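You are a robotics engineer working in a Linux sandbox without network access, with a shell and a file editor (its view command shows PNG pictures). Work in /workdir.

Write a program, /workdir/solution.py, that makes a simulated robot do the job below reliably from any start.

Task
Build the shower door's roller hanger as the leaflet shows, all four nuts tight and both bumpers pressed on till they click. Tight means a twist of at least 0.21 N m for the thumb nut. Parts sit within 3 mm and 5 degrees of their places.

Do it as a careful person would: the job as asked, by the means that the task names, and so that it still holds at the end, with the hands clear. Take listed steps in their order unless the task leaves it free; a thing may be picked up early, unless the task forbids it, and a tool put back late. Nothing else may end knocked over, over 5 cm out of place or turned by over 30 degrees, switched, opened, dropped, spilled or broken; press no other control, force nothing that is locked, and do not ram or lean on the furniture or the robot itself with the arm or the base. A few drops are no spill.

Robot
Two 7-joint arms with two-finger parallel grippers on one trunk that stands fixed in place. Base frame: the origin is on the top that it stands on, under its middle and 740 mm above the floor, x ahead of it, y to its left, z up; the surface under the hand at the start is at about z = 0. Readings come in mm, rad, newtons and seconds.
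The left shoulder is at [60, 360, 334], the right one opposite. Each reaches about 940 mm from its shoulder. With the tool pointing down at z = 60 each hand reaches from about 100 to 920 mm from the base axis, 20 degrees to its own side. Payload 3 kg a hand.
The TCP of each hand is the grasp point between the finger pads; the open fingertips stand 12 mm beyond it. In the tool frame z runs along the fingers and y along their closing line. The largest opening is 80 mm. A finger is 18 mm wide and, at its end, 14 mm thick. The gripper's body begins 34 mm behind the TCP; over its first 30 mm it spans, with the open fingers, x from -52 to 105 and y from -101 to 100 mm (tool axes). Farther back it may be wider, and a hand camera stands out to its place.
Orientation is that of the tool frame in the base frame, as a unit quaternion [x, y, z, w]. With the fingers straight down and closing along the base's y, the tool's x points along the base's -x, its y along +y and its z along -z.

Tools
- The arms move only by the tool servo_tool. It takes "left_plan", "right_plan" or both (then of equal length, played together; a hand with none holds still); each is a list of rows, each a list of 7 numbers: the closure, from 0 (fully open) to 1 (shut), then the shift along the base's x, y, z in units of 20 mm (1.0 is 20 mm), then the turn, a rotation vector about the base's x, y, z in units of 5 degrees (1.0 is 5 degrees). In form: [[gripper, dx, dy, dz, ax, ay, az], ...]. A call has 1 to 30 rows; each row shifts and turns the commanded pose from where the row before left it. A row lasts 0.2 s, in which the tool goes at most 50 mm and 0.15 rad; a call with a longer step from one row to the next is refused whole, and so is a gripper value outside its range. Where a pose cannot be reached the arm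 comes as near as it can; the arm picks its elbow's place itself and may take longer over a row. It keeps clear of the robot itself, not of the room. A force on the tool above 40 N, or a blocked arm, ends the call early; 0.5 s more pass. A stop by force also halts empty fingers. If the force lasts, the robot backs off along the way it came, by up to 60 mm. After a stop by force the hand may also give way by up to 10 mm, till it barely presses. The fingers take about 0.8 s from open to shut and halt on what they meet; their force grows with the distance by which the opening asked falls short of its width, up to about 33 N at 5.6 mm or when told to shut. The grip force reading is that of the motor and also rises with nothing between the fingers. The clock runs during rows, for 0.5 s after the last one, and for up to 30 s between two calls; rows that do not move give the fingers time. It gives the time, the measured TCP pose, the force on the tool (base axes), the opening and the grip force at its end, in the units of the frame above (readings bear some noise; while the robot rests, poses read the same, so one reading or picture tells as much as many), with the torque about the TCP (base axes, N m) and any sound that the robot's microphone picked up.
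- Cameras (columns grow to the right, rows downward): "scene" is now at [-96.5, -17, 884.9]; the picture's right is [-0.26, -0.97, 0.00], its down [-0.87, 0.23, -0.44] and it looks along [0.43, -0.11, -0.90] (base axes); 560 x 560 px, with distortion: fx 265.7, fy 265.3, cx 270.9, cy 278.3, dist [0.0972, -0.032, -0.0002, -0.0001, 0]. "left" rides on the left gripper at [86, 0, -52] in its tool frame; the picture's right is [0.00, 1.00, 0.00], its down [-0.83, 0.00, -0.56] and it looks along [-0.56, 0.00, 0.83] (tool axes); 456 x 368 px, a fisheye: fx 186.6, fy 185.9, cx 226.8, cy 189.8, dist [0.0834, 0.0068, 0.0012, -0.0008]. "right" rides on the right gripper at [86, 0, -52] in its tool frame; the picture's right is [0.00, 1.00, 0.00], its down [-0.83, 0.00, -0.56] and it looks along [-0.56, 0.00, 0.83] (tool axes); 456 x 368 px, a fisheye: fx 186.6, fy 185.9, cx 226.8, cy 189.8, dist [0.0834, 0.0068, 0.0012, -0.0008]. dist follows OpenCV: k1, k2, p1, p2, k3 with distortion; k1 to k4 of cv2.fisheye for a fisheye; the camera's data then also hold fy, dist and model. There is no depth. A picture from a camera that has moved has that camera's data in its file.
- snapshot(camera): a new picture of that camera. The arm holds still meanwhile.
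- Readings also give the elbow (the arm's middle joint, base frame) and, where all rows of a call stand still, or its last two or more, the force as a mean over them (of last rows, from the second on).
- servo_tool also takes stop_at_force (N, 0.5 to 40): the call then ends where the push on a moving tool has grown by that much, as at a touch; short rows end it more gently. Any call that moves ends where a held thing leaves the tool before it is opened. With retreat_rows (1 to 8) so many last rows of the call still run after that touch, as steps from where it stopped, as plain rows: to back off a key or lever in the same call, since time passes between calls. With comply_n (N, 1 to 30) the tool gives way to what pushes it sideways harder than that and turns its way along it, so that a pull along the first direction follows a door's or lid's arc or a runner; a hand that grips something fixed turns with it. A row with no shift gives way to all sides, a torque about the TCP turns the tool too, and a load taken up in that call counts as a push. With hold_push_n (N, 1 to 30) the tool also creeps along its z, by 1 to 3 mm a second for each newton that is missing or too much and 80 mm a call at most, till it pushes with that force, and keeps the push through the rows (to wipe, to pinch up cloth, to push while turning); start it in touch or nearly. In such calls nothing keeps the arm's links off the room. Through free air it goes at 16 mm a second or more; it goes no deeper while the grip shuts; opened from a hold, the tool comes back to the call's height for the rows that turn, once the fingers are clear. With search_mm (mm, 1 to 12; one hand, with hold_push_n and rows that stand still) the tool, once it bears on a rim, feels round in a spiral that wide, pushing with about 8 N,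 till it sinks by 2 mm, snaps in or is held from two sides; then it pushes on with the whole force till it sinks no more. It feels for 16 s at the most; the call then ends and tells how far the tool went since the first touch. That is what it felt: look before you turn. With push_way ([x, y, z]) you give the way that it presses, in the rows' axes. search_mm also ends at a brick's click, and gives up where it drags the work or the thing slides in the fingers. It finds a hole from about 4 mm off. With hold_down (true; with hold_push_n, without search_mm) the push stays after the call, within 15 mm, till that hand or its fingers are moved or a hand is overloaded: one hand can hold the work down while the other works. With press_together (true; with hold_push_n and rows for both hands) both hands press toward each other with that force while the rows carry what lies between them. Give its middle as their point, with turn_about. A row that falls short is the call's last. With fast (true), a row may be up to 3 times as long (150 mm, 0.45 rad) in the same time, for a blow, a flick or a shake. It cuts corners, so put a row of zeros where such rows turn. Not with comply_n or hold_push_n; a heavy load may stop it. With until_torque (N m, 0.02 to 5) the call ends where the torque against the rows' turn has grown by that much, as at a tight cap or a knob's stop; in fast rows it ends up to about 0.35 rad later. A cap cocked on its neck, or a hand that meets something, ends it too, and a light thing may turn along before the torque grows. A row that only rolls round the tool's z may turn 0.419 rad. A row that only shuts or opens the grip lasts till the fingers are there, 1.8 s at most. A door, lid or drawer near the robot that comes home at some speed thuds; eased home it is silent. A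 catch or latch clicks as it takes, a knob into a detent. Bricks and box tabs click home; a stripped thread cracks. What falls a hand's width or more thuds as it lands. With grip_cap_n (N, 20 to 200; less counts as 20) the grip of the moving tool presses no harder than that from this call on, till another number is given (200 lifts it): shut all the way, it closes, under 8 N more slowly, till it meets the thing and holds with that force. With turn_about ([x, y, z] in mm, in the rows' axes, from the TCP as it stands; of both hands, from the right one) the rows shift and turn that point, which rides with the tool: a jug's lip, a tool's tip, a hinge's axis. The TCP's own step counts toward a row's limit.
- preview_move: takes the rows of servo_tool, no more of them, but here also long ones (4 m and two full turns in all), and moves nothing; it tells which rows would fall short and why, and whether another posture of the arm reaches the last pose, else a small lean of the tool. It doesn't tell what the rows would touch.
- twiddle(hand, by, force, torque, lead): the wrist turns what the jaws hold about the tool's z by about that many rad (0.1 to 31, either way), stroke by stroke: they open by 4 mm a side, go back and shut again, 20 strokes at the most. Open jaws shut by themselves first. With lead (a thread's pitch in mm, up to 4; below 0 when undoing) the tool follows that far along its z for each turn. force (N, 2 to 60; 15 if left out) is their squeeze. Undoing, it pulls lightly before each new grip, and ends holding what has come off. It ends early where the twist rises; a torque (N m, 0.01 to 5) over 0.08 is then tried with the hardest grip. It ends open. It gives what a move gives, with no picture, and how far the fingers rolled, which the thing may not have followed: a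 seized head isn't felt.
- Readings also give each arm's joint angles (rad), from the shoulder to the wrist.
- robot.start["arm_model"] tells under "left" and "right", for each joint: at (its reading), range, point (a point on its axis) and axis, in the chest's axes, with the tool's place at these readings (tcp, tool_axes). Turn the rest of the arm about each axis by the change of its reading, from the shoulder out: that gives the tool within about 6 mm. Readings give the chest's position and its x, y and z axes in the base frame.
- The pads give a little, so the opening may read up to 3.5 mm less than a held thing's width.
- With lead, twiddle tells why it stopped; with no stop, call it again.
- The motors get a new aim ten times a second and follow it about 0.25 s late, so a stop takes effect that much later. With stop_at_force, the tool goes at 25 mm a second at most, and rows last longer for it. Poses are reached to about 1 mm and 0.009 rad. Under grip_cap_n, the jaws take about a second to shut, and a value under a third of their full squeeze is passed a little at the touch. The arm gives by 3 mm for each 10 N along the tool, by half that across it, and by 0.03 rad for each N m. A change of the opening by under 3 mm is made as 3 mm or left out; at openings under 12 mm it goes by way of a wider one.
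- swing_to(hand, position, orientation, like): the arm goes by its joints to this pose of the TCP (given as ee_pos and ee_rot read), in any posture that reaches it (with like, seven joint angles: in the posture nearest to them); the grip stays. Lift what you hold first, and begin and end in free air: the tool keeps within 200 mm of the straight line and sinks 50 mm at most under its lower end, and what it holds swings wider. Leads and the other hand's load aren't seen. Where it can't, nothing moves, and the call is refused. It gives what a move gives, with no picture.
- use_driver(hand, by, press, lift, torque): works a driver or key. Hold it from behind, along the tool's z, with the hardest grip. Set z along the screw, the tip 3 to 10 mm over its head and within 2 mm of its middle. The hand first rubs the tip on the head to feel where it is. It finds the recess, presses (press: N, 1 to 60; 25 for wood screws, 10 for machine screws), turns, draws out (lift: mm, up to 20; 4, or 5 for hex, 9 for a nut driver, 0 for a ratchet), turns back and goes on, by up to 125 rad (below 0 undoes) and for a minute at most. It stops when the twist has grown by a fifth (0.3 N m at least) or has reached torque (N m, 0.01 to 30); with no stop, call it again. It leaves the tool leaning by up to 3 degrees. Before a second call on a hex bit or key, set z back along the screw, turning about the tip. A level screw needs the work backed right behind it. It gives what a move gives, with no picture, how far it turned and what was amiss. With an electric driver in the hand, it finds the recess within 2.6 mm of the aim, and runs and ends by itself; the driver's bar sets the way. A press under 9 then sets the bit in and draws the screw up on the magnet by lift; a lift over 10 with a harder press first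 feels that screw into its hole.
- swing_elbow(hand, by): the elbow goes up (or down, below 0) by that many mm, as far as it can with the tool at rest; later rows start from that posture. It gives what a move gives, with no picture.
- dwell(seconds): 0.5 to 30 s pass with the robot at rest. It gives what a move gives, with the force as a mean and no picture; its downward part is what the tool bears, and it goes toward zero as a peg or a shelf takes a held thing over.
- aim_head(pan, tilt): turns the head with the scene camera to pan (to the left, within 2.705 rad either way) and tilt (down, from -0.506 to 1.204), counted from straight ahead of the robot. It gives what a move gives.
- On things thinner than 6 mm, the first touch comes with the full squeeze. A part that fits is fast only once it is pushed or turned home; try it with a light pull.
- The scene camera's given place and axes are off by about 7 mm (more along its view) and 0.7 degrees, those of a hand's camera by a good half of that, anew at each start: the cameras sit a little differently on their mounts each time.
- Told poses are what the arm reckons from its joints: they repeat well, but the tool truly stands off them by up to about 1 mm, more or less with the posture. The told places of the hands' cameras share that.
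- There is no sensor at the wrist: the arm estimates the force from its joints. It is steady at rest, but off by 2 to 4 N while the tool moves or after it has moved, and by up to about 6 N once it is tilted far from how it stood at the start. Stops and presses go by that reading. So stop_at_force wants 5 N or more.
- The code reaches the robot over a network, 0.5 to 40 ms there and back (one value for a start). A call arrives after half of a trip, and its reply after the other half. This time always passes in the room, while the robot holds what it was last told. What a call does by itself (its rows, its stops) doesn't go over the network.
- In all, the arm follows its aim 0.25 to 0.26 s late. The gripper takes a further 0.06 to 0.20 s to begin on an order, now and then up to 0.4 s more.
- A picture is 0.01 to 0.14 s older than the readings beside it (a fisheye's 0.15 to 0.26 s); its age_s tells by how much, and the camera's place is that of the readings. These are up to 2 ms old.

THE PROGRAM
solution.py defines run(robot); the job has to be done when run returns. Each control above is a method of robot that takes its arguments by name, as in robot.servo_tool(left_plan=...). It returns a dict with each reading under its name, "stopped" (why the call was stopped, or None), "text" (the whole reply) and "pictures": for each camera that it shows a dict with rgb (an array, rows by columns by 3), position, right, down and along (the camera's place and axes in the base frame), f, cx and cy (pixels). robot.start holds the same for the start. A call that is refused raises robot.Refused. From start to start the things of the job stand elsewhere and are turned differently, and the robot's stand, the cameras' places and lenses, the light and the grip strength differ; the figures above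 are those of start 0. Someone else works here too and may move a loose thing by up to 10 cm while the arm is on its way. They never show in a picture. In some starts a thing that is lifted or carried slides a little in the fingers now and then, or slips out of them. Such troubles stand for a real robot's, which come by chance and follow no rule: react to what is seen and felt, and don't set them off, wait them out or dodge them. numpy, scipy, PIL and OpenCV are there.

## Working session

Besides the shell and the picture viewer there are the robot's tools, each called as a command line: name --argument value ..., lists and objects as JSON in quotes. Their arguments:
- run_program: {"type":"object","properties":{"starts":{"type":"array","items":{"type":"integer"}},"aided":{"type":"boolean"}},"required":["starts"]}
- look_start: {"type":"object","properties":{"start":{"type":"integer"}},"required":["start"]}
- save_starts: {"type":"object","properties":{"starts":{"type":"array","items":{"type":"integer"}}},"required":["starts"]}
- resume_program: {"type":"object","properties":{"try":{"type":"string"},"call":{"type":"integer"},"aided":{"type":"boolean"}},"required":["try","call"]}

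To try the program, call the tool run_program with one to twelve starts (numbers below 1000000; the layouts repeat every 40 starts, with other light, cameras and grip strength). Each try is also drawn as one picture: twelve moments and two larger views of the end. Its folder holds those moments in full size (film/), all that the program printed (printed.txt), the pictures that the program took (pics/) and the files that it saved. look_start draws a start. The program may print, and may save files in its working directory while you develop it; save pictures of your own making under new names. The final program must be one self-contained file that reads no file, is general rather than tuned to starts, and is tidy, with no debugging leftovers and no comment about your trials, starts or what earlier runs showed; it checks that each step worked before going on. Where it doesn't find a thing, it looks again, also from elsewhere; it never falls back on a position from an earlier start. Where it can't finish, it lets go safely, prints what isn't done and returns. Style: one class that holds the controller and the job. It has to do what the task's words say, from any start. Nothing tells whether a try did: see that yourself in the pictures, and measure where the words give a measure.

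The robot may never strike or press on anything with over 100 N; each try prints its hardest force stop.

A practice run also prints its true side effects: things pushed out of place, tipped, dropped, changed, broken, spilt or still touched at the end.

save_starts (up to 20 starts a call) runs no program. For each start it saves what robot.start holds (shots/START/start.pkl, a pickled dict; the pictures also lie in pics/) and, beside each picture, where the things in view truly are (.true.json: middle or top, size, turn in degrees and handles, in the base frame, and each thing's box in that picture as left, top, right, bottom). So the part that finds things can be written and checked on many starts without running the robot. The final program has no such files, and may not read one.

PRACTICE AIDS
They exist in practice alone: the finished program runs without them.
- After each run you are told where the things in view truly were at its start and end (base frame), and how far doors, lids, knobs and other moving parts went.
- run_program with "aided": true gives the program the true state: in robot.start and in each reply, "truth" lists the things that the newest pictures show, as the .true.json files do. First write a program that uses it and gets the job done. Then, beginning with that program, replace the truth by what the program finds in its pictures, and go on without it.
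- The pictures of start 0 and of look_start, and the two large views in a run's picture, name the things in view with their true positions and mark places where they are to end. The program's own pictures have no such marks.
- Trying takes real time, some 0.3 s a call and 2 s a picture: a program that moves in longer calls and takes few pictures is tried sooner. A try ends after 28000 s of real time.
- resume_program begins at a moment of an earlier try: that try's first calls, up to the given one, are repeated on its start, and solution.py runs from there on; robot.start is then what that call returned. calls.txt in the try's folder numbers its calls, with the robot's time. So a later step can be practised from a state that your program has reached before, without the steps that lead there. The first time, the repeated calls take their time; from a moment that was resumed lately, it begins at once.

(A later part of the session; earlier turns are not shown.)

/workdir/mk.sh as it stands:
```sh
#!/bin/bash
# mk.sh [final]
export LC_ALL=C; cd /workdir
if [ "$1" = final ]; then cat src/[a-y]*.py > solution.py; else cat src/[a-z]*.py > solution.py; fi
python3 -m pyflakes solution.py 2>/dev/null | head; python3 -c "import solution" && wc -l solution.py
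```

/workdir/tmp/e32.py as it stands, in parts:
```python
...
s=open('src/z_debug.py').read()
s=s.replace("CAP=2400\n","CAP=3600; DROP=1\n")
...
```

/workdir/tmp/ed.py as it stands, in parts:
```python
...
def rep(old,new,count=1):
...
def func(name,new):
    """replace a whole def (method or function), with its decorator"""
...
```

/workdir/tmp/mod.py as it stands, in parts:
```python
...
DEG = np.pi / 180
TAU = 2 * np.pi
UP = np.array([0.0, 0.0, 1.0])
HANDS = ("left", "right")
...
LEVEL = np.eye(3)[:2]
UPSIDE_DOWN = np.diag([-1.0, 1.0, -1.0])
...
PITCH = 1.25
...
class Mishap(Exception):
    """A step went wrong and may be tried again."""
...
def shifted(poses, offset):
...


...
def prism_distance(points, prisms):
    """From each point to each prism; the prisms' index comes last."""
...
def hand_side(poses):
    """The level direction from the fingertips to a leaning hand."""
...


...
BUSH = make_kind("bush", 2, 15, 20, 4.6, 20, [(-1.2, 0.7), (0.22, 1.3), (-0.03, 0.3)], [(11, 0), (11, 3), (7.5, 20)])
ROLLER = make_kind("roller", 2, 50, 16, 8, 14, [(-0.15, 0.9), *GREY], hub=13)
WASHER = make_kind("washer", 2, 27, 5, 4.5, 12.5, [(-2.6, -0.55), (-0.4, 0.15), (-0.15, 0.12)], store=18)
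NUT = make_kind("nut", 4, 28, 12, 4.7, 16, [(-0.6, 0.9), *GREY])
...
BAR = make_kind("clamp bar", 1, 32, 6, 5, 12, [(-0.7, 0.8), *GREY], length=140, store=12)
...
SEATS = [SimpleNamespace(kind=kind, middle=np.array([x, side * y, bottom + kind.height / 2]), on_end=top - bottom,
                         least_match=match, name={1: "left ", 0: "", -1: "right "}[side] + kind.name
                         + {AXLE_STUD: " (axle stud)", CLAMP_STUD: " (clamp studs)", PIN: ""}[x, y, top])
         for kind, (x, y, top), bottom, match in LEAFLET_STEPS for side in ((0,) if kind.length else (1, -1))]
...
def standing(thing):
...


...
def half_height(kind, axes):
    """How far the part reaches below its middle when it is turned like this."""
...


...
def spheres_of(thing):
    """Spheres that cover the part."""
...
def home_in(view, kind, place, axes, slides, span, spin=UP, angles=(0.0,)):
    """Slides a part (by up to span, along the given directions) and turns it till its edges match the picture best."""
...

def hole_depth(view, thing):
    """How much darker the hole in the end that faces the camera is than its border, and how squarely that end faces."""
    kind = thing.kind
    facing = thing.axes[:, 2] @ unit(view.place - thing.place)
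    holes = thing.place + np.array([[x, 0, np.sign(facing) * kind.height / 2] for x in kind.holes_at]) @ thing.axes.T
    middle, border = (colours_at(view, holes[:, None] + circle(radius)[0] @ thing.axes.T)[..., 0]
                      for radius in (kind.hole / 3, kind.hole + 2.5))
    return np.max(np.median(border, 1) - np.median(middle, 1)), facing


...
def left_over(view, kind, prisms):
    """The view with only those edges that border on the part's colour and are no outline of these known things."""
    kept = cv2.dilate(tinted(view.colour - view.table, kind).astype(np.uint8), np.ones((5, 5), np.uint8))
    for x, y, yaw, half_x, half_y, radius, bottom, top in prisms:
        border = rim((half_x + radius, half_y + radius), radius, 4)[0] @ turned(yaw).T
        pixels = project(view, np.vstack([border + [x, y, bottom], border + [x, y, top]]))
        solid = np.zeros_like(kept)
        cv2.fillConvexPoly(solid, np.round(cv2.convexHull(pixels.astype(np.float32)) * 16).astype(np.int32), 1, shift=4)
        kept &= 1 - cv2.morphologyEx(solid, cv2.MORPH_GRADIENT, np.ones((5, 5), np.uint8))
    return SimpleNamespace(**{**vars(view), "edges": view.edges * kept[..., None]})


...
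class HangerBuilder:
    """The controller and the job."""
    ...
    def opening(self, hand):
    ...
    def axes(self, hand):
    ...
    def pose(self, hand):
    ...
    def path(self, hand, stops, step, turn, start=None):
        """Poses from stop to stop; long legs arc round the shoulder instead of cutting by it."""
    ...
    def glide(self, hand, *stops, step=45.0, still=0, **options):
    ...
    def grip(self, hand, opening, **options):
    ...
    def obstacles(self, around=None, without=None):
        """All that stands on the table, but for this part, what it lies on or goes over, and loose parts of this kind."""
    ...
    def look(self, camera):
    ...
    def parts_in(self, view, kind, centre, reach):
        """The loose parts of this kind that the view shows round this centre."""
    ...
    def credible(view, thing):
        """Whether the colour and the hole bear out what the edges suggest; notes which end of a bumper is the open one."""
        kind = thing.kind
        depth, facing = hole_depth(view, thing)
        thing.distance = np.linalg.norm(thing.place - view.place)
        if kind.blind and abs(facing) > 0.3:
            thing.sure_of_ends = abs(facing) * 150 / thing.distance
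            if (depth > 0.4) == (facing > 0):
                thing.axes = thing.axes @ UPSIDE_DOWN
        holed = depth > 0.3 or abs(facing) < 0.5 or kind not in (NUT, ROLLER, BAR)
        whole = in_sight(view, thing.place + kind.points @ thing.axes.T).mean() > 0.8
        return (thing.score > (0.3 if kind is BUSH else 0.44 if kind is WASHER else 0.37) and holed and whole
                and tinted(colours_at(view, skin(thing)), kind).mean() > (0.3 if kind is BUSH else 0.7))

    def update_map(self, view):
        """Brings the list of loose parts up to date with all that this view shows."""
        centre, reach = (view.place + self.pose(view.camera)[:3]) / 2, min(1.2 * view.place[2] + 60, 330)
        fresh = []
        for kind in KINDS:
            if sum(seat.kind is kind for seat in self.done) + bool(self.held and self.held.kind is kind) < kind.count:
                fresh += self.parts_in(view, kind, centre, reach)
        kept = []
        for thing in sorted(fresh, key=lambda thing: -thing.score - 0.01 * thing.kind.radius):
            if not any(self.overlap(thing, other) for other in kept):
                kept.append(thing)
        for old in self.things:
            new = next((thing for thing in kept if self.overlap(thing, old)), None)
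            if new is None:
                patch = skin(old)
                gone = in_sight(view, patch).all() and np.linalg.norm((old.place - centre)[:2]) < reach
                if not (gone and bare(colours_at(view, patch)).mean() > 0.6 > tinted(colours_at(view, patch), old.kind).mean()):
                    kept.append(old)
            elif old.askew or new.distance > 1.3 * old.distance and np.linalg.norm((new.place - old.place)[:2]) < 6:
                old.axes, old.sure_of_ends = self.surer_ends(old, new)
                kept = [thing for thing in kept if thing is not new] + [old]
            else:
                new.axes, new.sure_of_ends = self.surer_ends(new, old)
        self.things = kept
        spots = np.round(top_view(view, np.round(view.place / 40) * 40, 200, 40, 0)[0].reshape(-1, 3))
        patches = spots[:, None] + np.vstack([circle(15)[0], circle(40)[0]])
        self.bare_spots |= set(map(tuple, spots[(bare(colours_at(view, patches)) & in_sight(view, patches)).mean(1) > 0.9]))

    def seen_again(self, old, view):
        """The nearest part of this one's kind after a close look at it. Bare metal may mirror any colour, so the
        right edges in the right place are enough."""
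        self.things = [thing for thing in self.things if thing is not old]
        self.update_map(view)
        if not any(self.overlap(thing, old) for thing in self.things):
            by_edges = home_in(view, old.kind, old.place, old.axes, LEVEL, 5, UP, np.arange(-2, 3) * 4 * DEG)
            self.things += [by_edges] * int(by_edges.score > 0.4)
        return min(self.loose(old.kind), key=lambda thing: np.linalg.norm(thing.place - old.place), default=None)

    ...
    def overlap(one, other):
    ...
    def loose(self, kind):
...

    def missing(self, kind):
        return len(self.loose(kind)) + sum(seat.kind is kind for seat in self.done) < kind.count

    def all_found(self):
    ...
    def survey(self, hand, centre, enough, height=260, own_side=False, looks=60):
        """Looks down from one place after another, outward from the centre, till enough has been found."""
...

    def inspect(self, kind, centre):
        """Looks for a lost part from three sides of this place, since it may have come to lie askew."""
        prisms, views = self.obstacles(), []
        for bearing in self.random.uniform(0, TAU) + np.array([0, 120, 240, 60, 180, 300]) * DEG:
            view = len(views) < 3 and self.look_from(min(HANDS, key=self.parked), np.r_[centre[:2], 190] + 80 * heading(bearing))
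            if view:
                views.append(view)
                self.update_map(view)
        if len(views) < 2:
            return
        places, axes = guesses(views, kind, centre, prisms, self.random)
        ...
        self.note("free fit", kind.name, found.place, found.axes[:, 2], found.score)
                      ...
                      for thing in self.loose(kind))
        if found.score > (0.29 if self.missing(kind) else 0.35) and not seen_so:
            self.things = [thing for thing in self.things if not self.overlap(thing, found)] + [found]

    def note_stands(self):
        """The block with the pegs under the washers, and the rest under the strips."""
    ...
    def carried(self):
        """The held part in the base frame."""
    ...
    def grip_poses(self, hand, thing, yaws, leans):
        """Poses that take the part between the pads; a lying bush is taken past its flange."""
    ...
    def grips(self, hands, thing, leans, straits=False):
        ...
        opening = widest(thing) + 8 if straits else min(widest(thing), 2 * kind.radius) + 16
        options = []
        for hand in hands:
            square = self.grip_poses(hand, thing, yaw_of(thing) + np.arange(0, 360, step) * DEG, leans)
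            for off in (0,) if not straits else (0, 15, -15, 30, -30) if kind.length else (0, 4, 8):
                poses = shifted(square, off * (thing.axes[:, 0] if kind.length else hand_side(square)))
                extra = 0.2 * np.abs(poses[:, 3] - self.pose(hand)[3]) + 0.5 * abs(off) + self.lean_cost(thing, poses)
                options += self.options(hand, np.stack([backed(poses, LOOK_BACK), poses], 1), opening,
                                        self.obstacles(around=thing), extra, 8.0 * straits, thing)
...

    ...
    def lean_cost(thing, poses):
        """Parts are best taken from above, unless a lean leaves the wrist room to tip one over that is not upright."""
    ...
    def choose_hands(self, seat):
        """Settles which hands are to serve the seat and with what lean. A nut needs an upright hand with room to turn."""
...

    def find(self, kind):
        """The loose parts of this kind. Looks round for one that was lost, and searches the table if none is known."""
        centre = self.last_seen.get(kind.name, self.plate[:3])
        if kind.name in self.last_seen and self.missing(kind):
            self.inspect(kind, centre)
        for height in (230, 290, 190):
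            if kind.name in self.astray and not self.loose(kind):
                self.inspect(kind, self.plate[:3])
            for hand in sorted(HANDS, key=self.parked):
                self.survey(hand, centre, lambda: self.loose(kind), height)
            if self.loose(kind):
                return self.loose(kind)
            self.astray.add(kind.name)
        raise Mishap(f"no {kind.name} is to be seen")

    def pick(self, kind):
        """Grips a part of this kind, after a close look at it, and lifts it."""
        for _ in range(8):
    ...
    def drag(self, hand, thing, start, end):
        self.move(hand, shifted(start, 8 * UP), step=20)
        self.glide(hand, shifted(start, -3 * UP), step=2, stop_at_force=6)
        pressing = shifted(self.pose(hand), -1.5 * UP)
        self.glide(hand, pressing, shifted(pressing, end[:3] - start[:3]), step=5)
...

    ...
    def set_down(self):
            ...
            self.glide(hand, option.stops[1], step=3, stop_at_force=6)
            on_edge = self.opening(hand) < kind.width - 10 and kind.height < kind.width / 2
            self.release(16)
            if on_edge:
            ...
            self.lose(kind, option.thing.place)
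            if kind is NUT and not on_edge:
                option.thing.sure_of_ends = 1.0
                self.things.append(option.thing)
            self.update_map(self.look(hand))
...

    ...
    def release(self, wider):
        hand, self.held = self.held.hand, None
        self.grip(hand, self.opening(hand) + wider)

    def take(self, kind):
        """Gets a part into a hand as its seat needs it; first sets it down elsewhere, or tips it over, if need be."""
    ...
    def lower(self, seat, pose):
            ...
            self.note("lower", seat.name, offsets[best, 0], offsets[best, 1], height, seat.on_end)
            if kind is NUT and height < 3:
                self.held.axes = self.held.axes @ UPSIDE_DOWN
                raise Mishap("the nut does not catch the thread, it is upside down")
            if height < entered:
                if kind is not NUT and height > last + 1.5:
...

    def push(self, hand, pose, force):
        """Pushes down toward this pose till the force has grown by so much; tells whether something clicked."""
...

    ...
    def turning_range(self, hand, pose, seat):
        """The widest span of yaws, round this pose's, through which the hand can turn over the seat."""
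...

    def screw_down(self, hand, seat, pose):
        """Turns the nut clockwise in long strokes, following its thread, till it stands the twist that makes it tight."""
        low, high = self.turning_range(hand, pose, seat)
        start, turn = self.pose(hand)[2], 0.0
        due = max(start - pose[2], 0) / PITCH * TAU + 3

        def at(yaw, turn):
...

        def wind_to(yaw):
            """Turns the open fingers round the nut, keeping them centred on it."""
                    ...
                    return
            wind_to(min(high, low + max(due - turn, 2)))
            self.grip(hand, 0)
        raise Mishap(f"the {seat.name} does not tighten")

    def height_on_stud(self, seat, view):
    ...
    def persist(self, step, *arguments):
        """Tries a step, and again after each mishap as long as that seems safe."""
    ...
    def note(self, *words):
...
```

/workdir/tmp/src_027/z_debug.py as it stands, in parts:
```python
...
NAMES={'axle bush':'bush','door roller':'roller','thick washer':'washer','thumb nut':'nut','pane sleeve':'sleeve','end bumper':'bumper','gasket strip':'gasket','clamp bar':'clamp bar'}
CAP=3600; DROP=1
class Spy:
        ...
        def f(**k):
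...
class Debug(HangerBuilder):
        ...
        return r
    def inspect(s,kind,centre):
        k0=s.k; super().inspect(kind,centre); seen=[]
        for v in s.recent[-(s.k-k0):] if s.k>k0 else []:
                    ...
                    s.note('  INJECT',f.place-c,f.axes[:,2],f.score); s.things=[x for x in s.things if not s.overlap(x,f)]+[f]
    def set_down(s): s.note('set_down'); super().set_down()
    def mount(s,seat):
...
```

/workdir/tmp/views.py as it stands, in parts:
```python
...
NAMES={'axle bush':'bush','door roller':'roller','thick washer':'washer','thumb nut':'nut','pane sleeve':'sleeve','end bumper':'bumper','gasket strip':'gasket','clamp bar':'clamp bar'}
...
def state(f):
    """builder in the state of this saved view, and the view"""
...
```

View /workdir/tmp/o.png

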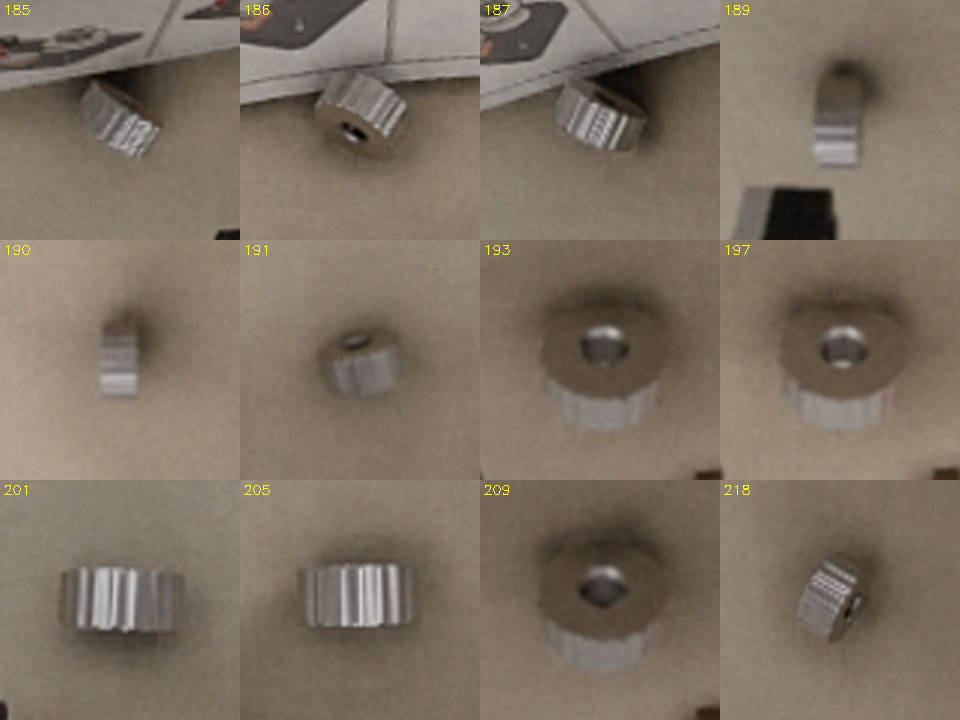

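```bash
cd /workdir; cat tmp/ed.py; cat tmp/insp.py; cat > tmp/e36.py <<'E'
import sys; sys.path.insert(0,'tmp')
from ed import *
rep('''def hole_depth(view, thing):''','''def least_score(thing):
    """How well the picture's edges must follow the part's. A nut on its edge mirrors the table, and so does brass."""
    kind = thing.kind
    return 0.29 if kind is NUT and not standing(thing) else 0.3 if kind is BUSH else 0.44 if kind is WASHER else 0.37


def hole_depth(view, thing):''')
rep('''        holed = depth > 0.3 or abs(facing) < 0.5 or kind not in (NUT, ROLLER, BAR)
''','''        holed = depth > 0.3 or abs(facing) < 0.5 or kind not in (NUT, ROLLER, BAR) or not standing(thing)
''')
rep('''        return (thing.score > (0.3 if kind is BUSH else 0.44 if kind is WASHER else 0.37) and holed and whole
''','''        return (thing.score > least_score(thing) and holed and whole
''')
rep('''            if sum(seat.kind is kind for seat in self.done) + bool(self.held and self.held.kind is kind) < kind.count:
                fresh += self.parts_in(view, kind, centre, reach)
        kept = []
        for thing in sorted(fresh, key=lambda thing: -thing.score - 0.01 * thing.kind.radius):
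            if not any(self.overlap(thing, other) for other in kept):
                kept.append(thing)
''','''            if self.wanted(kind):
                fresh += self.parts_in(view, kind, centre, reach)
        kept = []
        for thing in sorted(fresh, key=self.merit, reverse=True):
            rivals = [old for old in self.things if old.kind is not thing.kind and self.merit(old) > self.merit(thing)]
            if not any(self.overlap(thing, other) for other in kept + rivals * self.surplus(thing)):
                kept.append(thing)
''')
rep('''    def seen_again(self, old, view):''','''    def surplus(self, thing):
        """Whether all parts of its kind are known to be elsewhere."""
        return sum(not self.overlap(other, thing) for other in self.loose(thing.kind)) >= self.wanted(thing.kind)

    def merit(self, thing):
        """Of two readings of the same patch, the one with more merit is believed."""
        return thing.score + 0.01 * thing.kind.radius - 0.12 * self.surplus(thing)

    def seen_again(self, old, view):''')
rep('''        if not any(self.overlap(thing, old) for thing in self.things):
            by_edges = home_in(view, old.kind, old.place, old.axes, LEVEL, 5, UP, np.arange(-2, 3) * 4 * DEG)
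            self.things += [by_edges] * int(by_edges.score > 0.4)
''','''        if all(thing.kind is not old.kind and self.surplus(thing) for thing in self.things if self.overlap(thing, old)):
            by_edges = home_in(view, old.kind, old.place, old.axes, LEVEL, 5, UP, np.arange(-2, 3) * 4 * DEG)
            if by_edges.score > 1.08 * least_score(by_edges):
                self.enter(by_edges)
''')
rep('''    def missing(self, kind):
        return len(self.loose(kind)) + sum(seat.kind is kind for seat in self.done) < kind.count
''','''    def enter(self, thing):
        """Puts the part on the list in place of whatever was thought to lie there."""
        self.things = [other for other in self.things if not self.overlap(other, thing)] + [thing]

    def wanted(self, kind):
        """How many parts of this kind are neither on the plate nor in a hand."""
        return kind.count - sum(seat.kind is kind for seat in self.done) - bool(self.held and self.held.kind is kind)

    def missing(self, kind):
        return len(self.loose(kind)) < self.wanted(kind)
''')
rep('''    def inspect(self, kind, centre):
        """Looks for a lost part from three sides of this place, since it may have come to lie askew."""''','''    def inspect(self, kind, centre, least=0.29):
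        """Looks for a lost part from three sides of this place, since it may have come to lie askew."""''')
rep('''        if found.score > (0.29 if self.missing(kind) else 0.35) and not seen_so:
            self.things = [thing for thing in self.things if not self.overlap(thing, found)] + [found]
''','''        if found.score > (least if self.missing(kind) else 0.35) and not seen_so:
            self.enter(found)
''')
rep('''        cv2.fillConvexPoly(solid, np.round(cv2.convexHull(pixels.astype(np.float32)) * 16).astype(np.int32), 1, shift=4)
        kept &= 1 - cv2.morphologyEx(solid, cv2.MORPH_GRADIENT, np.ones((5, 5), np.uint8))
''','''        cv2.fillConvexPoly(solid, np.round(cv2.convexHull(pixels.astype(np.float32)) * 16).astype(np.int32), 1, shift=4)
        kept &= 1 - cv2.morphologyEx(solid, cv2.MORPH_GRADIENT, np.ones((5, 5), np.uint8))
''')
func('find','''    def find(self, kind):
        """The loose parts of this kind. Looks round for one that was lost, and searches the table if none is known;
        the longer that takes, the fainter a sighting will do."""
        centre = self.last_seen.get(kind.name, self.plate[:3])
        if kind.name in self.last_seen and self.missing(kind):
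            self.inspect(kind, centre)
        for height, least in ((230, 0.29), (290, 0.24), (190, 0.17)):
            for place in (self.plate[:3], centre):
                if kind.name in self.astray and not self.loose(kind):
                    self.inspect(kind, place, least)
            for hand in sorted(HANDS, key=self.parked):
                self.survey(hand, centre, lambda: self.loose(kind), height)
            if self.loose(kind):
                return self.loose(kind)
            self.astray.add(kind.name)
        raise Mishap(f"no {kind.name} is to be seen")
''')
rep('''            for off in (0,) if not straits else (0, 15, -15, 30, -30) if kind.length else (0, 4, 8):
                poses = shifted(square, off * (thing.axes[:, 0] if kind.length else hand_side(square)))
                extra = 0.2 * np.abs(poses[:, 3] - self.pose(hand)[3]) + 0.5 * abs(off) + self.lean_cost(thing, poses)
''','''            for off, rise in product(offsets, rises):
                poses = shifted(square, off * (thing.axes[:, 0] if kind.length else hand_side(square)) + rise * UP)
                extra = 0.2 * np.abs(poses[:, 3] - self.pose(hand)[3]) + 0.5 * abs(off) + 3 * rise + self.lean_cost(thing, poses)
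''')
rep('''        options = []
        for hand in hands:
            square = self.grip_poses(''','''        offsets = (0,) if not straits else (0, 15, -15, 30, -30) if kind.length else (0, 4, 8)
        rises = (0, 2.5, 5) if straits and thing.askew else (0,)
        options = []
        for hand in hands:
            square = self.grip_poses(''')
rep('''        self.glide(hand, shifted(start, -3 * UP), step=2, stop_at_force=6)
''','''        depth = half_height(thing.kind, thing.axes) if thing.askew else 3
        self.glide(hand, shifted(start, -depth * UP), step=2, stop_at_force=6)
''')
rep('''            on_edge = self.opening(hand) < kind.width - 10 and kind.height < kind.width / 2
''','''            on_edge = self.opening(hand) < kind.width - 10 and kind.height < kind.width / 4
''')
rep('''            if kind is NUT and not on_edge:
                option.thing.sure_of_ends = 1.0
''','''            if kind is NUT:
                option.thing.sure_of_ends, option.thing.score = 1.0, 0.4
''')
rep('''            if kind is NUT and height < 3:
                self.held.axes = self.held.axes @ UPSIDE_DOWN
                raise Mishap("the nut does not catch the thread, it is upside down")
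''','''            if kind is NUT and height < 3:
                self.reject_nut(self.held)
''')
rep('''    def push(self, hand, pose, force):''','''    def reject_nut(self, held):
        """Keeps hold of a nut that slides freely on its stud, so that it is lifted off and turned over."""
        self.held, held.axes = held, held.axes @ UPSIDE_DOWN
        raise Mishap("the nut does not catch the thread, it is upside down")

    def push(self, hand, pose, force):''')
rep('''    def screw_down(self, hand, seat, pose):
        """Turns the nut clockwise in long strokes, following its thread, till it stands the twist that makes it tight."""
        low, high = self.turning_range(hand, pose, seat)
        start, turn = self.pose(hand)[2], 0.0
        due = max(start - pose[2], 0) / PITCH * TAU + 3
''','''    def screw_down(self, held, seat, pose):
        """Turns the nut clockwise in long strokes, following its thread, till it stands the twist that makes it tight."""
        hand = held.hand
        low, high = self.turning_range(hand, pose, seat)
        start, turn = self.pose(hand)[2], 0.0
        due = max(start - pose[2], 0) / PITCH * TAU + 3
        spins_on_seat = start - pose[2] < 2.5
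''')
rep('''                    return
            wind_to(min(high, low + max(due - turn, 2)))
            self.grip(hand, 0)
''','''                    return
                spins_on_seat &= not reply["stopped"]
            wind_to(min(high, low + max(due - turn, 2)))
            self.grip(hand, 0)
        if spins_on_seat and self.opening(hand) > NUT.width - 5:
            self.reject_nut(held)
''')
rep('''        hand, self.held = self.held.hand, None
        if seat.kind is NUT:
            self.screw_down(hand, seat, pose)
''','''        held, hand, self.held = self.held, self.held.hand, None
        if seat.kind is NUT:
            self.screw_down(held, seat, pose)
''')
E
python3 tmp/e36.py; sed -i 's/def inspect(s,kind,centre):/def inspect(s,kind,centre,*a):/; s/super().inspect(kind,centre);/super().inspect(kind,centre,*a);/' src/z_debug.py; ./mk.sh
```

```text
import glob
def rep(old,new,count=1):
    fs=[f for f in sorted(glob.glob('/workdir/src/*.py')) if old in open(f).read()]
    assert len(fs)==1,(len(fs),old[:80]); s=open(fs[0]).read(); assert count==0 or s.count(old)==count,(s.count(old),old[:80])
    open(fs[0],'w').write(s.replace(old,new))
def func(name,new):
    """replace a whole def (method or function), with its decorator"""
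    import re
    hit=[]
    for f in sorted(glob.glob('/workdir/src/[a-y]*.py')):
        s=open(f).read(); m=re.search(r'^(( *)@staticmethod\n)?( *)def '+name+r'\(',s,re.M)
        if m: hit.append((f,s,m))
    assert len(hit)==1,(name,len(hit)); f,s,m=hit[0]; ind=len(m.group(3))
    lines=s[m.end():].split('\n'); n=1
    while n<len(lines) and (not lines[n].strip() or len(lines[n])-len(lines[n].lstrip())>ind): n+=1
    while not lines[n-1].strip(): n-=1
    rest='\n'.join(lines[n:])
    open(f,'w').write(s[:m.start()]+(new.strip('\n')+'\n'+rest if new.strip() else rest.lstrip('\n')))
from views import *
import re
def cases(runs):
    out=[]
    for run in runs:
        for d in sorted(glob.glob('../runs/%s*'%run)):
            fs=sorted(glob.glob(d+'/v*.pkl')); seen=set()
            for l in open(d+'/log.txt'):
                m=re.search(r'INSPECT v(\d+)-(\d+) ([a-z ]+) true',l)
                if m and int(m.group(2))>int(m.group(1)) and m.group(1) not in seen:
                    seen.add(m.group(1)); out.append((d,m.group(3),[f for f in fs if int(m.group(1))<=int(f.split('/v')[-1][:3])<=int(m.group(2))]))
                m=re.search(r'#(\d+) free fit ([a-z ]+) \[',l)
    return out
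def load(case):
    d,k,fs=case; S=[state(f) for f in fs]; b=S[0][0]; views=[v for _,v in S]; kind=KIND[k]
    centre=np.mean([v.place for v in views],0)*[1,1,0]
    known=[t.place for t in b.loose(kind)]+[b.seated(s).place for s in b.done if s.kind is kind]
    T=[t for v in views for t in v.truth if NAMES.get(t['name'])==k and all(np.linalg.norm(p-t['centre'])>6 for p in known) and np.linalg.norm((t['centre']-centre)[:2])<170]
    return b,views,kind,centre,(min(T,key=lambda t:np.linalg.norm(t['centre']-centre)) if T else None)
def one(case):
    b,views,kind,centre,T=load(case); prisms=b.obstacles(); t0=time.process_time()
    prisms=prisms[prism_distance(centre,prisms)<260]
    lv=[left_over(v,kind,prisms) for v in views]
    G=lambda p:(lambda P,A:(lambda f:(P[f],A[f]))(np.minimum(b.room_distance(P), prism_distance(P, b.robot_prisms()[0]).min(1)) > 15))(*guesses(views,kind,centre,p,b.random))
    P,A=G(prisms); t=fit_freely(lv,kind,P,A,prisms,b.random); cpu=time.process_time()-t0
    tilt=lambda t:np.degrees(np.arccos(abs(t.axes[2,2])))
    s='%s %s %-9s n%d cpu %2.0f | fit %.2f tilt %2.0f'%(case[0][8:],case[2][0].split('/v')[-1][:3],kind.name,len(views),cpu,t.score,tilt(t))
    if T is None: return s+' NO TRUTH '+str(t.place)
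    c=np.array(T['centre']); s+=' err %5.1f (true tilt %3d z %2.0f)'%(np.linalg.norm(t.place-c),T['tilt'],c[2])
    if np.linalg.norm(t.place-c)>5:
        t=fit_freely(lv,kind,c+b.random.normal(size=(8000,3)),Rotation.random(8000).as_matrix(),prisms,b.random); s+=' seeded %.2f err %.1f'%(t.score,np.linalg.norm(t.place-c))
    p2=np.vstack([prisms,prism_of(t)]); lv=[left_over(v,kind,p2) for v in views]
    f=fit_freely(lv,kind,*G(p2),p2,b.random)
    return s+' | false %.2f at %s tilt %.0f'%(f.score,((f.place-b.plate[:3])@turned(b.plate[3])).round(),tilt(f))
if __name__=='__main__':
    from multiprocessing import Pool
    C=cases(sys.argv[1].split(','))
    if len(sys.argv)>2: C=[c for c in C if c[1] in sys.argv[2].split(',')]
    with Pool(2) as p:
        for r in p.imap(one,C): print(r,flush=True)
1906 solution.py
```

```bash
cd /workdir/tmp; cat src_027/[a-y]*.py > modold.py; cat > cmpmap.py <<'E'
from views import *
import modold, copy
from multiprocessing import Pool
def lab(t,v):
    T=[x for x in v.truth if np.linalg.norm((x['centre']-t.place)[:2])<12]
    return '%s%s %s %.2f <%s>'%(t.kind.name,'' if standing(t) else '(side)',t.place.round(),t.score,','.join('%s/%d'%(NAMES.get(x['name'],x['name']),x['tilt']) for x in T))
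def one(f):
    b,v=state(f)
    if not v.truth: return []
    if b.held: v.blockers=np.vstack([v.blockers,spheres_of(b.carried())])
    if NUTS: b.astray.add('nut')
    before=[SimpleNamespace(**vars(t)) for t in b.things]
    b.update_map(v); new=b.things
    b.things=before
    import mod
    ls,cr=mod.least_score,None
    K={k.name:k for k in modold.KINDS}
    o=modold.HangerBuilder.__new__(modold.HangerBuilder); o.__dict__.update(b.__dict__)
    conv=lambda t:t and SimpleNamespace(**{**vars(t),'kind':K[t.kind.name]})
    o.things=[conv(t) for t in before]; o.held=conv(b.held); o.done=modold.SEATS[:len(b.done)]
    o.update_map(v); old=o.things
    same=lambda a,c:a.kind.name==c.kind.name and np.linalg.norm(a.place-c.place)<4
    out=['+'+lab(t,v) for t in new if not any(same(t,x) for x in old)]+['-'+lab(t,v) for t in old if not any(same(t,x) for x in new)]
    return [f[8:]+' '+' | '.join(out)] if out else []
NUTS=len(sys.argv)>2
if __name__=='__main__':
    fs=[f for r in sys.argv[1].split(',') for f in sorted(glob.glob('../runs/%s*/v*.pkl'%r)) if f.split('_',2)[-1][:-4] in ('look_from','pick','set_down')]
    if NUTS: fs=fs[::int(sys.argv[2])]
    print(len(fs))
    with Pool(2) as p:
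        for r in p.imap(one,fs):
            for l in r: print(l,flush=True)
E
ls ../runs/027_start3/*.pkl | head -3; time OMP_NUM_THREADS=1 timeout 550 python3 cmpmap.py 027_start3 2>&1 | cut -c1-230 | head -70
```

```text
../runs/027_start3/v001_calibrate.pkl
../runs/027_start3/v002_calibrate.pkl
../runs/027_start3/v003_calibrate.pkl
389
027_start3/v093_look_from.pkl +nut(side) [134. -61.  14.] 0.33 <>
027_start3/v107_look_from.pkl +nut(side) [134. -61.  14.] 0.30 <>
027_start3/v112_set_down.pkl +nut(side) [510. 162.  14.] 0.32 <nut/90>
027_start3/v113_set_down.pkl +nut(side) [508. 160.  14.] 0.32 <nut/90>
027_start3/v114_pick.pkl +nut(side) [510. 163.  14.] 0.32 <nut/90>
027_start3/v120_look_from.pkl +nut(side) [134. -58.  14.] 0.31 <>
027_start3/v121_look_from.pkl +nut(side) [-27. -56.  14.] 0.30 <>
027_start3/v124_pick.pkl +nut(side) [510. 163.  14.] 0.33 <nut/90>
027_start3/v131_look_from.pkl +nut(side) [134. -63.  14.] 0.30 <>
027_start3/v140_look_from.pkl +nut(side) [135. -59.  14.] 0.31 <>
027_start3/v141_look_from.pkl +nut(side) [187. 149.  14.] 0.34 <>
027_start3/v142_set_down.pkl +nut(side) [510. 163.  14.] 0.33 <nut/90>
027_start3/v143_set_down.pkl +nut(side) [510. 162.  14.] 0.34 <nut/90>
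027_start3/v159_look_from.pkl +nut(side) [511. 164.  14.] 0.30 <nut/90>
027_start3/v169_look_from.pkl +nut(side) [512. 166.  14.] 0.29 <nut/90>
027_start3/v185_look_from.pkl +nut(side) [510. 164.  14.] 0.36 <nut/90> | +nut(side) [458. -63.  14.] 0.30 <> | -bumper(side) [450. -77.   8.] 0.69 <bumper/93>
027_start3/v187_look_from.pkl +nut(side) [274. 190.  22.] 0.34 <>
027_start3/v189_set_down.pkl +nut(side) [ 221. -152.   14.] 0.32 <nut/90> | -bumper(side) [ 222. -152.    8.] 0.39 <nut/90>
027_start3/v190_look_from.pkl +nut(side) [131. -66.  14.] 0.36 <bumper/93> | +nut(side) [ 223. -149.   14.] 0.32 <nut/90> | -bumper(side) [ 222. -152.    8.] 0.39 <nut/90> | -bumper(side) [120. -69.   8.] 0.55 <bumper/93>
027_start3/v194_look_from.pkl +nut(side) [ 222. -152.   14.] 0.34 <nut/90>
027_start3/v205_pick.pkl +nut(side) [ 225. -148.   14.] 0.35 <nut/90> | -nut(side) [ 222. -153.   14.] 0.43 <nut/90>
027_start3/v218_look_from.pkl +nut(side) [ 223. -153.   14.] 0.34 <nut/90>
027_start3/v220_look_from.pkl +nut(side) [ 223. -149.   14.] 0.32 <nut/90> | -bumper(side) [ 225. -159.    8.] 0.38 <nut/90>
027_start34/v048_pick.pkl +nut [487. -44.   6.] 0.51 <nut/0> | -washer [490. -45.  20.] 0.48 <nut/0>
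027_start34/v088_pick.pkl +nut(side) [298. 107.  22.] 0.33 <nut/122> | -nut [303. 111.  14.] 0.44 <nut/122>
027_start34/v091_look_from.pkl +nut(side) [461. -94.  14.] 0.34 <>
027_start34/v112_look_from.pkl +nut(side) [464. -96.  14.] 0.32 <>
027_start34/v119_look_from.pkl -nut(side) [162. -22.  14.] 0.37 <bumper/93>
027_start34/v132_look_from.pkl +nut(side) [297.  10.  22.] 0.30 <>
027_start34/v144_look_from.pkl +nut(side) [460. -98.  14.] 0.36 <bumper/93>
027_start34/v159_look_from.pkl +nut(side) [465. -93.  14.] 0.32 <>
027_start34/v171_look_from.pkl +clamp bar [323.  87.  11.] 0.58 <clamp bar/24> | -nut(side) [336.  25.  22.] 0.40 <>
027_start34/v177_look_from.pkl +nut(side) [336.  26.  22.] 0.29 <>
027_start34/v189_look_from.pkl +nut(side) [318. 151.  22.] 0.34 <>
027_start34/v190_look_from.pkl +nut(side) [336.  23.  22.] 0.35 <>
027_start34/v194_look_from.pkl +nut(side) [319. 151.  22.] 0.37 <>
027_start34/v211_look_from.pkl +nut(side) [463. -95.  14.] 0.30 <>
real	4m31.396s
user	8m53.953s
sys	0m3.056s
```

```bash
cd /workdir; cat > tmp/e37.py <<'E'
import sys; sys.path.insert(0,'tmp')
from ed import *
rep('''def least_score(thing):
    """How well the picture's edges must follow the part's. A nut on its edge mirrors the table, and so does brass."""
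    kind = thing.kind
    return 0.29 if kind is NUT and not standing(thing) else 0.3 if kind is BUSH else 0.44 if kind is WASHER else 0.37


''','')
rep('''    @staticmethod
    def credible(view, thing):''','''    def least_score(self, thing):
        """How well a picture's edges must follow the part's. Brass mirrors the table; so does a nut on its edge,
        but beside other things so faint a match may be theirs."""
        kind = thing.kind
        if kind is NUT and not standing(thing) and prism_distance(thing.place * [1, 1, 0], self.obstacles(without=kind)[1:]).min() > 18:
            return 0.29
        return 0.3 if kind is BUSH else 0.44 if kind is WASHER else 0.37

    def credible(self, view, thing):''')
rep("thing.score > least_score(thing)","thing.score > self.least_score(thing)")
rep("1.08 * least_score(by_edges)","1.08 * self.least_score(by_edges)")
rep("kept + rivals * self.surplus(thing))","kept + rivals)")
E
python3 tmp/e37.py; ./mk.sh; cd tmp; sed -i 's/ls,cr=mod.least_score,None/pass/' cmpmap.py; time OMP_NUM_THREADS=1 timeout 570 python3 cmpmap.py 027_start34,027_start7 2>&1 | cut -c1-230 | head -70
```

```text
1907 solution.py
373
027_start34/v048_pick.pkl +nut [487. -44.   6.] 0.51 <nut/0> | -washer [490. -45.  20.] 0.48 <nut/0>
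027_start34/v119_look_from.pkl -nut(side) [162. -22.  14.] 0.37 <bumper/93>
027_start34/v171_look_from.pkl +clamp bar [323.  87.  11.] 0.58 <clamp bar/24> | -nut(side) [336.  25.  22.] 0.40 <>
027_start34/v177_look_from.pkl +nut(side) [336.  26.  22.] 0.29 <>
027_start34/v190_look_from.pkl +nut(side) [336.  23.  22.] 0.35 <>
027_start7/v162_pick.pkl +nut(side) [198. -73.  14.] 0.30 <nut/0> | -nut [199. -80.   6.] 0.59 <nut/0>
real	5m22.505s
user	10m2.065s
sys	0m3.896s
```

```bash
cd /workdir; cat > tmp/e38.py <<'E'
import sys; sys.path.insert(0,'tmp')
from ed import *
rep('''            rivals = [old for old in self.things if old.kind is not thing.kind and self.merit(old) > self.merit(thing)]
''','''            rivals = [old for old in self.things if self.merit(old) > self.merit(thing)
                      and (old.kind is not thing.kind or standing(old) != standing(thing))]
''')
func('seen_again','''    def seen_again(self, old, view):
        """The nearest part of this one's kind after a close look at it. Bare metal may mirror any colour, so the
        right edges in the right place are enough, unless something else fits about as well."""
        self.things = [thing for thing in self.things if thing is not old]
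        self.update_map(view)
        by_edges = home_in(view, old.kind, old.place, old.axes, LEVEL, 5, UP, np.arange(-2, 3) * 4 * DEG)
        rivals = [thing for thing in self.things if self.overlap(thing, old) and self.merit(thing) > self.merit(by_edges) - 0.08]
        if by_edges.score > 1.08 * self.least_score(by_edges) and not rivals:
            self.enter(by_edges)
        return min(self.loose(old.kind), key=lambda thing: np.linalg.norm(thing.place - old.place), default=None)
''')
rep('''CAP=3600; DROP=1''','''CAP=1500; DROP=0; FLIP=1''')
rep('''    def set_down(s): s.note''','''    def note_stands(s):
        super().note_stands()
        if not FLIP: return
        seat=SEATS[6]; s.choose_hands(seat)
        def flip():
            if not s.held:
                s.pick(NUT)
                if not s.flipping: s.flipping=True; s.held.axes=s.held.axes@UPSIDE_DOWN; s.things=[t for t in s.things if t.kind is not NUT]
            s.take(NUT); v=s.look(s.held.hand); s.note('FLIPPED')
            s.set_down()
        pa=HangerBuilder.plans_to_take
        s.plans_to_take=lambda things:pa(s,[min(things,key=lambda t:np.linalg.norm(t.place-s.last_seen['nut']))] if s.flipping and 'nut' in s.last_seen else things)
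        for n in range(4):
            s.flipping=False; s.note('===== flip',n); s.persist(flip)
        raise TimeoutError
    def set_down(s): s.note''')
rep("s.held.axes=s.held.axes@UPSIDE_DOWN; s.things=[t for t in s.things if t.kind is not NUT]","s.held.axes=s.held.axes@UPSIDE_DOWN")
E
python3 tmp/e38.py; ./mk.sh
```

```text
1923 solution.py
```

run_program --starts '[1,9,16,27]' --aided true

```text
start 1: the program ran to its end; ended at 522 s after 425 calls; force stops 0; side effects: none; picture: runs/028_start1/film.png
truly, at the start (base frame, mm): gasket strip middle [277.0, -218.0, 14.0], turned -86.0 degrees; clamp bar middle [347.0, -212.0, 15.0], turned -86.0 degrees; axle bush middle [381.0, 536.0, 10.0], turned 113.0 degrees; door roller middle [197.0, 212.0, 8.0], turned 1.0 degrees; thick washer middle [406.0, 398.0, 21.0], turned -74.0 degrees; pane sleeve middle [307.0, 261.0, 5.0], turned 124.0 degrees; axle bush middle [279.0, 410.0, 10.0], turned 114.0 degrees; door roller middle [513.0, 346.0, 8.0], turned -92.0 degrees; thick washer middle [423.0, 341.0, 21.0], turned -74.0 degrees; pane sleeve middle [478.0, 279.0, 5.0], turned -61.0 degrees; thumb nut middle [446.0, 122.0, 6.0], turned 148.0 degrees; thumb nut middle [191.0, -217.0, 6.0], turned 135.0 degrees; end bumper middle [196.0, -114.0, 9.0], turned -146.0 degrees; thumb nut middle [197.0, 24.0, 6.0], turned 92.0 degrees; thumb nut middle [484.0, 17.0, 6.0], turned -157.0 degrees; end bumper middle [68.0, -87.0, 9.0], turned -79.0 degrees
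truly, at the end (base frame, mm): gasket strip middle [277.0, -218.0, 14.0], turned -86.0 degrees; clamp bar middle [347.0, -212.0, 15.0], turned -86.0 degrees; axle bush middle [381.0, 536.0, 10.0], turned 113.0 degrees; door roller middle [197.0, 212.0, 8.0], turned 1.0 degrees; thick washer middle [406.0, 398.0, 21.0], turned -74.0 degrees; pane sleeve middle [307.0, 261.0, 5.0], turned 124.0 degrees; axle bush middle [279.0, 410.0, 10.0], turned 114.0 degrees; door roller middle [513.0, 346.0, 8.0], turned -92.0 degrees; thick washer middle [423.0, 341.0, 21.0], turned -74.0 degrees; thumb nut middle [438.0, -122.0, 6.0], turned -173.0 degrees; thumb nut middle [191.0, -217.0, 6.0], turned 135.0 degrees; end bumper middle [196.0, -114.0, 9.0], turned -146.0 degrees; thumb nut middle [197.0, 24.0, 6.0], turned 92.0 degrees; thumb nut middle [484.0, 17.0, 6.0], turned -157.0 degrees; end bumper middle [68.0, -87.0, 9.0], turned -79.0 degrees; plate rest middle [312.0, -215.0, 6.0], turned -86.0 degrees
Trouble: the nut slipped out of the fingers.
CAP at left bush (axle stud)
t 522.3 calls 425 previews 53 looks 71 cpu 69

start 9: the program ran to its end; ended at 476 s after 371 calls; force stops 0; side effects: none; picture: runs/028_start9/film.png
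truly, at the start (base frame, mm): gasket strip middle [391.0, -254.0, 14.0], turned -76.0 degrees; clamp bar middle [459.0, -238.0, 15.0], turned -76.0 degrees; axle bush middle [280.0, 355.0, 10.0], turned -45.0 degrees; door roller middle [450.0, 19.0, 8.0], turned 151.0 degrees; thick washer middle [445.0, 309.0, 21.0], turned -101.0 degrees; axle bush middle [417.0, 176.0, 10.0], turned 58.0 degrees; door roller middle [260.0, 232.0, 8.0], turned 62.0 degrees; thick washer middle [433.0, 250.0, 21.0], turned -101.0 degrees; pane sleeve middle [458.0, 170.0, 5.0], turned 5.0 degrees; thumb nut middle [450.0, -105.0, 6.0], turned 39.0 degrees; thumb nut middle [313.0, -272.0, 6.0], turned 103.0 degrees; end bumper middle [149.0, -142.0, 9.0], turned -51.0 degrees; thumb nut middle [187.0, 130.0, 6.0], turned -33.0 degrees; thumb nut middle [558.0, -230.0, 6.0], turned 84.0 degrees; end bumper middle [521.0, -146.0, 9.0], turned -10.0 degrees; leaflet middle [664.0, 62.0, 133.0], turned -92.0 degrees
truly, at the end (base frame, mm): gasket strip middle [391.0, -254.0, 14.0], turned -76.0 degrees; clamp bar middle [459.0, -238.0, 15.0], turned -76.0 degrees; axle bush middle [280.0, 355.0, 10.0], turned -45.0 degrees; door roller middle [450.0, 19.0, 8.0], turned 151.0 degrees; thick washer middle [445.0, 309.0, 21.0], turned -101.0 degrees; pane sleeve middle [178.0, 175.0, 5.0], turned -97.0 degrees; axle bush middle [417.0, 176.0, 10.0], turned 58.0 degrees; door roller middle [260.0, 232.0, 8.0], turned 62.0 degrees; thick washer middle [433.0, 250.0, 21.0], turned -101.0 degrees; pane sleeve middle [458.0, 170.0, 5.0], turned 5.0 degrees; thumb nut middle [313.0, -272.0, 6.0], turned 103.0 degrees; end bumper middle [149.0, -142.0, 9.0], turned -51.0 degrees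; thumb nut middle [193.0, 92.0, 6.0], turned -72.0 degrees; thumb nut middle [440.0, -80.0, 6.0], turned 100.0 degrees; end bumper middle [521.0, -146.0, 9.0], turned -10.0 degrees; plate rest middle [425.0, -246.0, 6.0], turned -76.0 degrees
Trouble: the nut slipped out of the fingers.
Trouble: the nut slipped out of the fingers.
CAP at left bush (axle stud)
t 475.8 calls 371 previews 53 looks 65 cpu 78

start 16: the program ran to its end; ended at 554 s after 449 calls; force stops 0; side effects: none; picture: runs/028_start16/film.png
truly, at the start (base frame, mm): gasket strip middle [337.0, -352.0, 14.0], turned -95.0 degrees; clamp bar middle [407.0, -359.0, 15.0], turned -95.0 degrees; axle bush middle [237.0, 297.0, 10.0], turned 137.0 degrees; door roller middle [271.0, 131.0, 8.0], turned -172.0 degrees; thick washer middle [551.0, 143.0, 21.0], turned -89.0 degrees; pane sleeve middle [137.0, 38.0, 5.0], turned 2.0 degrees; axle bush middle [272.0, 231.0, 10.0], turned -28.0 degrees; door roller middle [444.0, 226.0, 8.0], turned -11.0 degrees; thick washer middle [552.0, 83.0, 21.0], turned -89.0 degrees; pane sleeve middle [364.0, 378.0, 5.0], turned 61.0 degrees; thumb nut middle [376.0, -217.0, 6.0], turned 138.0 degrees; thumb nut middle [405.0, -486.0, 6.0], turned 15.0 degrees; end bumper middle [255.0, -396.0, 9.0], turned 69.0 degrees; thumb nut middle [182.0, -302.0, 6.0], turned -33.0 degrees; thumb nut middle [475.0, -227.0, 6.0], turned 28.0 degrees; end bumper middle [483.0, -357.0, 9.0], turned 138.0 degrees
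truly, at the end (base frame, mm): gasket strip middle [337.0, -352.0, 14.0], turned -95.0 degrees; clamp bar middle [407.0, -359.0, 15.0], turned -95.0 degrees; axle bush middle [237.0, 297.0, 10.0], turned 137.0 degrees; door roller middle [271.0, 131.0, 8.0], turned -172.0 degrees; thick washer middle [551.0, 143.0, 21.0], turned -89.0 degrees; pane sleeve middle [137.0, 38.0, 5.0], turned 2.0 degrees; axle bush middle [272.0, 231.0, 10.0], turned -28.0 degrees; door roller middle [444.0, 226.0, 8.0], turned -11.0 degrees; thick washer middle [552.0, 83.0, 21.0], turned -89.0 degrees; pane sleeve middle [364.0, 378.0, 5.0], turned 61.0 degrees; thumb nut middle [376.0, -217.0, 6.0], turned 138.0 degrees; thumb nut middle [405.0, -486.0, 6.0], turned 15.0 degrees; end bumper middle [255.0, -396.0, 9.0], turned 69.0 degrees; thumb nut middle [182.0, -302.0, 6.0], turned -33.0 degrees; thumb nut middle [442.0, 118.0, 6.0], turned 140.0 degrees; end bumper middle [483.0, -357.0, 9.0], turned 138.0 degrees
Trouble: the nut slipped out of the fingers.
CAP at left bush (axle stud)
t 554.4 calls 449 previews 59 looks 77 cpu 88

start 27: the program ran to its end; ended at 602 s after 448 calls; force stops 0; side effects: none; picture: runs/028_start27/film.png
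truly, at the start (base frame, mm): gasket strip middle [447.0, -250.0, 14.0], turned -83.0 degrees; clamp bar middle [516.0, -242.0, 15.0], turned -83.0 degrees; axle bush middle [221.0, 374.0, 10.0], turned -170.0 degrees; door roller middle [487.0, 254.0, 8.0], turned -124.0 degrees; thick washer middle [368.0, 177.0, 21.0], turned -58.0 degrees; pane sleeve middle [373.0, 341.0, 5.0], turned 110.0 degrees; axle bush middle [105.0, -20.0, 10.0], turned -114.0 degrees; door roller middle [305.0, 267.0, 8.0], turned -134.0 degrees; thick washer middle [400.0, 126.0, 21.0], turned -58.0 degrees; pane sleeve middle [255.0, 138.0, 5.0], turned -170.0 degrees; thumb nut middle [365.0, -472.0, 6.0], turned 29.0 degrees; thumb nut middle [72.0, -194.0, 6.0], turned 20.0 degrees; end bumper middle [213.0, -283.0, 9.0], turned -176.0 degrees; thumb nut middle [217.0, -349.0, 6.0], turned -151.0 degrees; thumb nut middle [482.0, -20.0, 6.0], turned -99.0 degrees; end bumper middle [169.0, -195.0, 9.0], turned -40.0 degrees
truly, at the end (base frame, mm): gasket strip middle [447.0, -250.0, 14.0], turned -83.0 degrees; clamp bar middle [516.0, -242.0, 15.0], turned -83.0 degrees; axle bush middle [221.0, 374.0, 10.0], turned -170.0 degrees; door roller middle [487.0, 254.0, 8.0], turned -124.0 degrees; thick washer middle [368.0, 177.0, 21.0], turned -58.0 degrees; pane sleeve middle [373.0, 341.0, 5.0], turned 110.0 degrees; axle bush middle [105.0, -20.0, 10.0], turned -114.0 degrees; door roller middle [305.0, 267.0, 8.0], turned -134.0 degrees; thick washer middle [400.0, 126.0, 21.0], turned -58.0 degrees; pane sleeve middle [255.0, 138.0, 5.0], turned -170.0 degrees; thumb nut middle [365.0, -472.0, 6.0], turned 29.0 degrees; thumb nut middle [201.0, 39.0, 6.0], turned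 -107.0 degrees; end bumper middle [213.0, -283.0, 9.0], turned -176.0 degrees; thumb nut middle [217.0, -349.0, 6.0], turned -151.0 degrees; thumb nut middle [236.0, -105.0, 6.0], turned -133.0 degrees; end bumper middle [169.0, -195.0, 9.0], turned -40.0 degrees
Trouble: the nut slipped out of the fingers.
Trouble: the nut slipped out of the fingers.
CAP at left bush (axle stud)
t 602.0 calls 448 previews 61 looks 74 cpu 80
```

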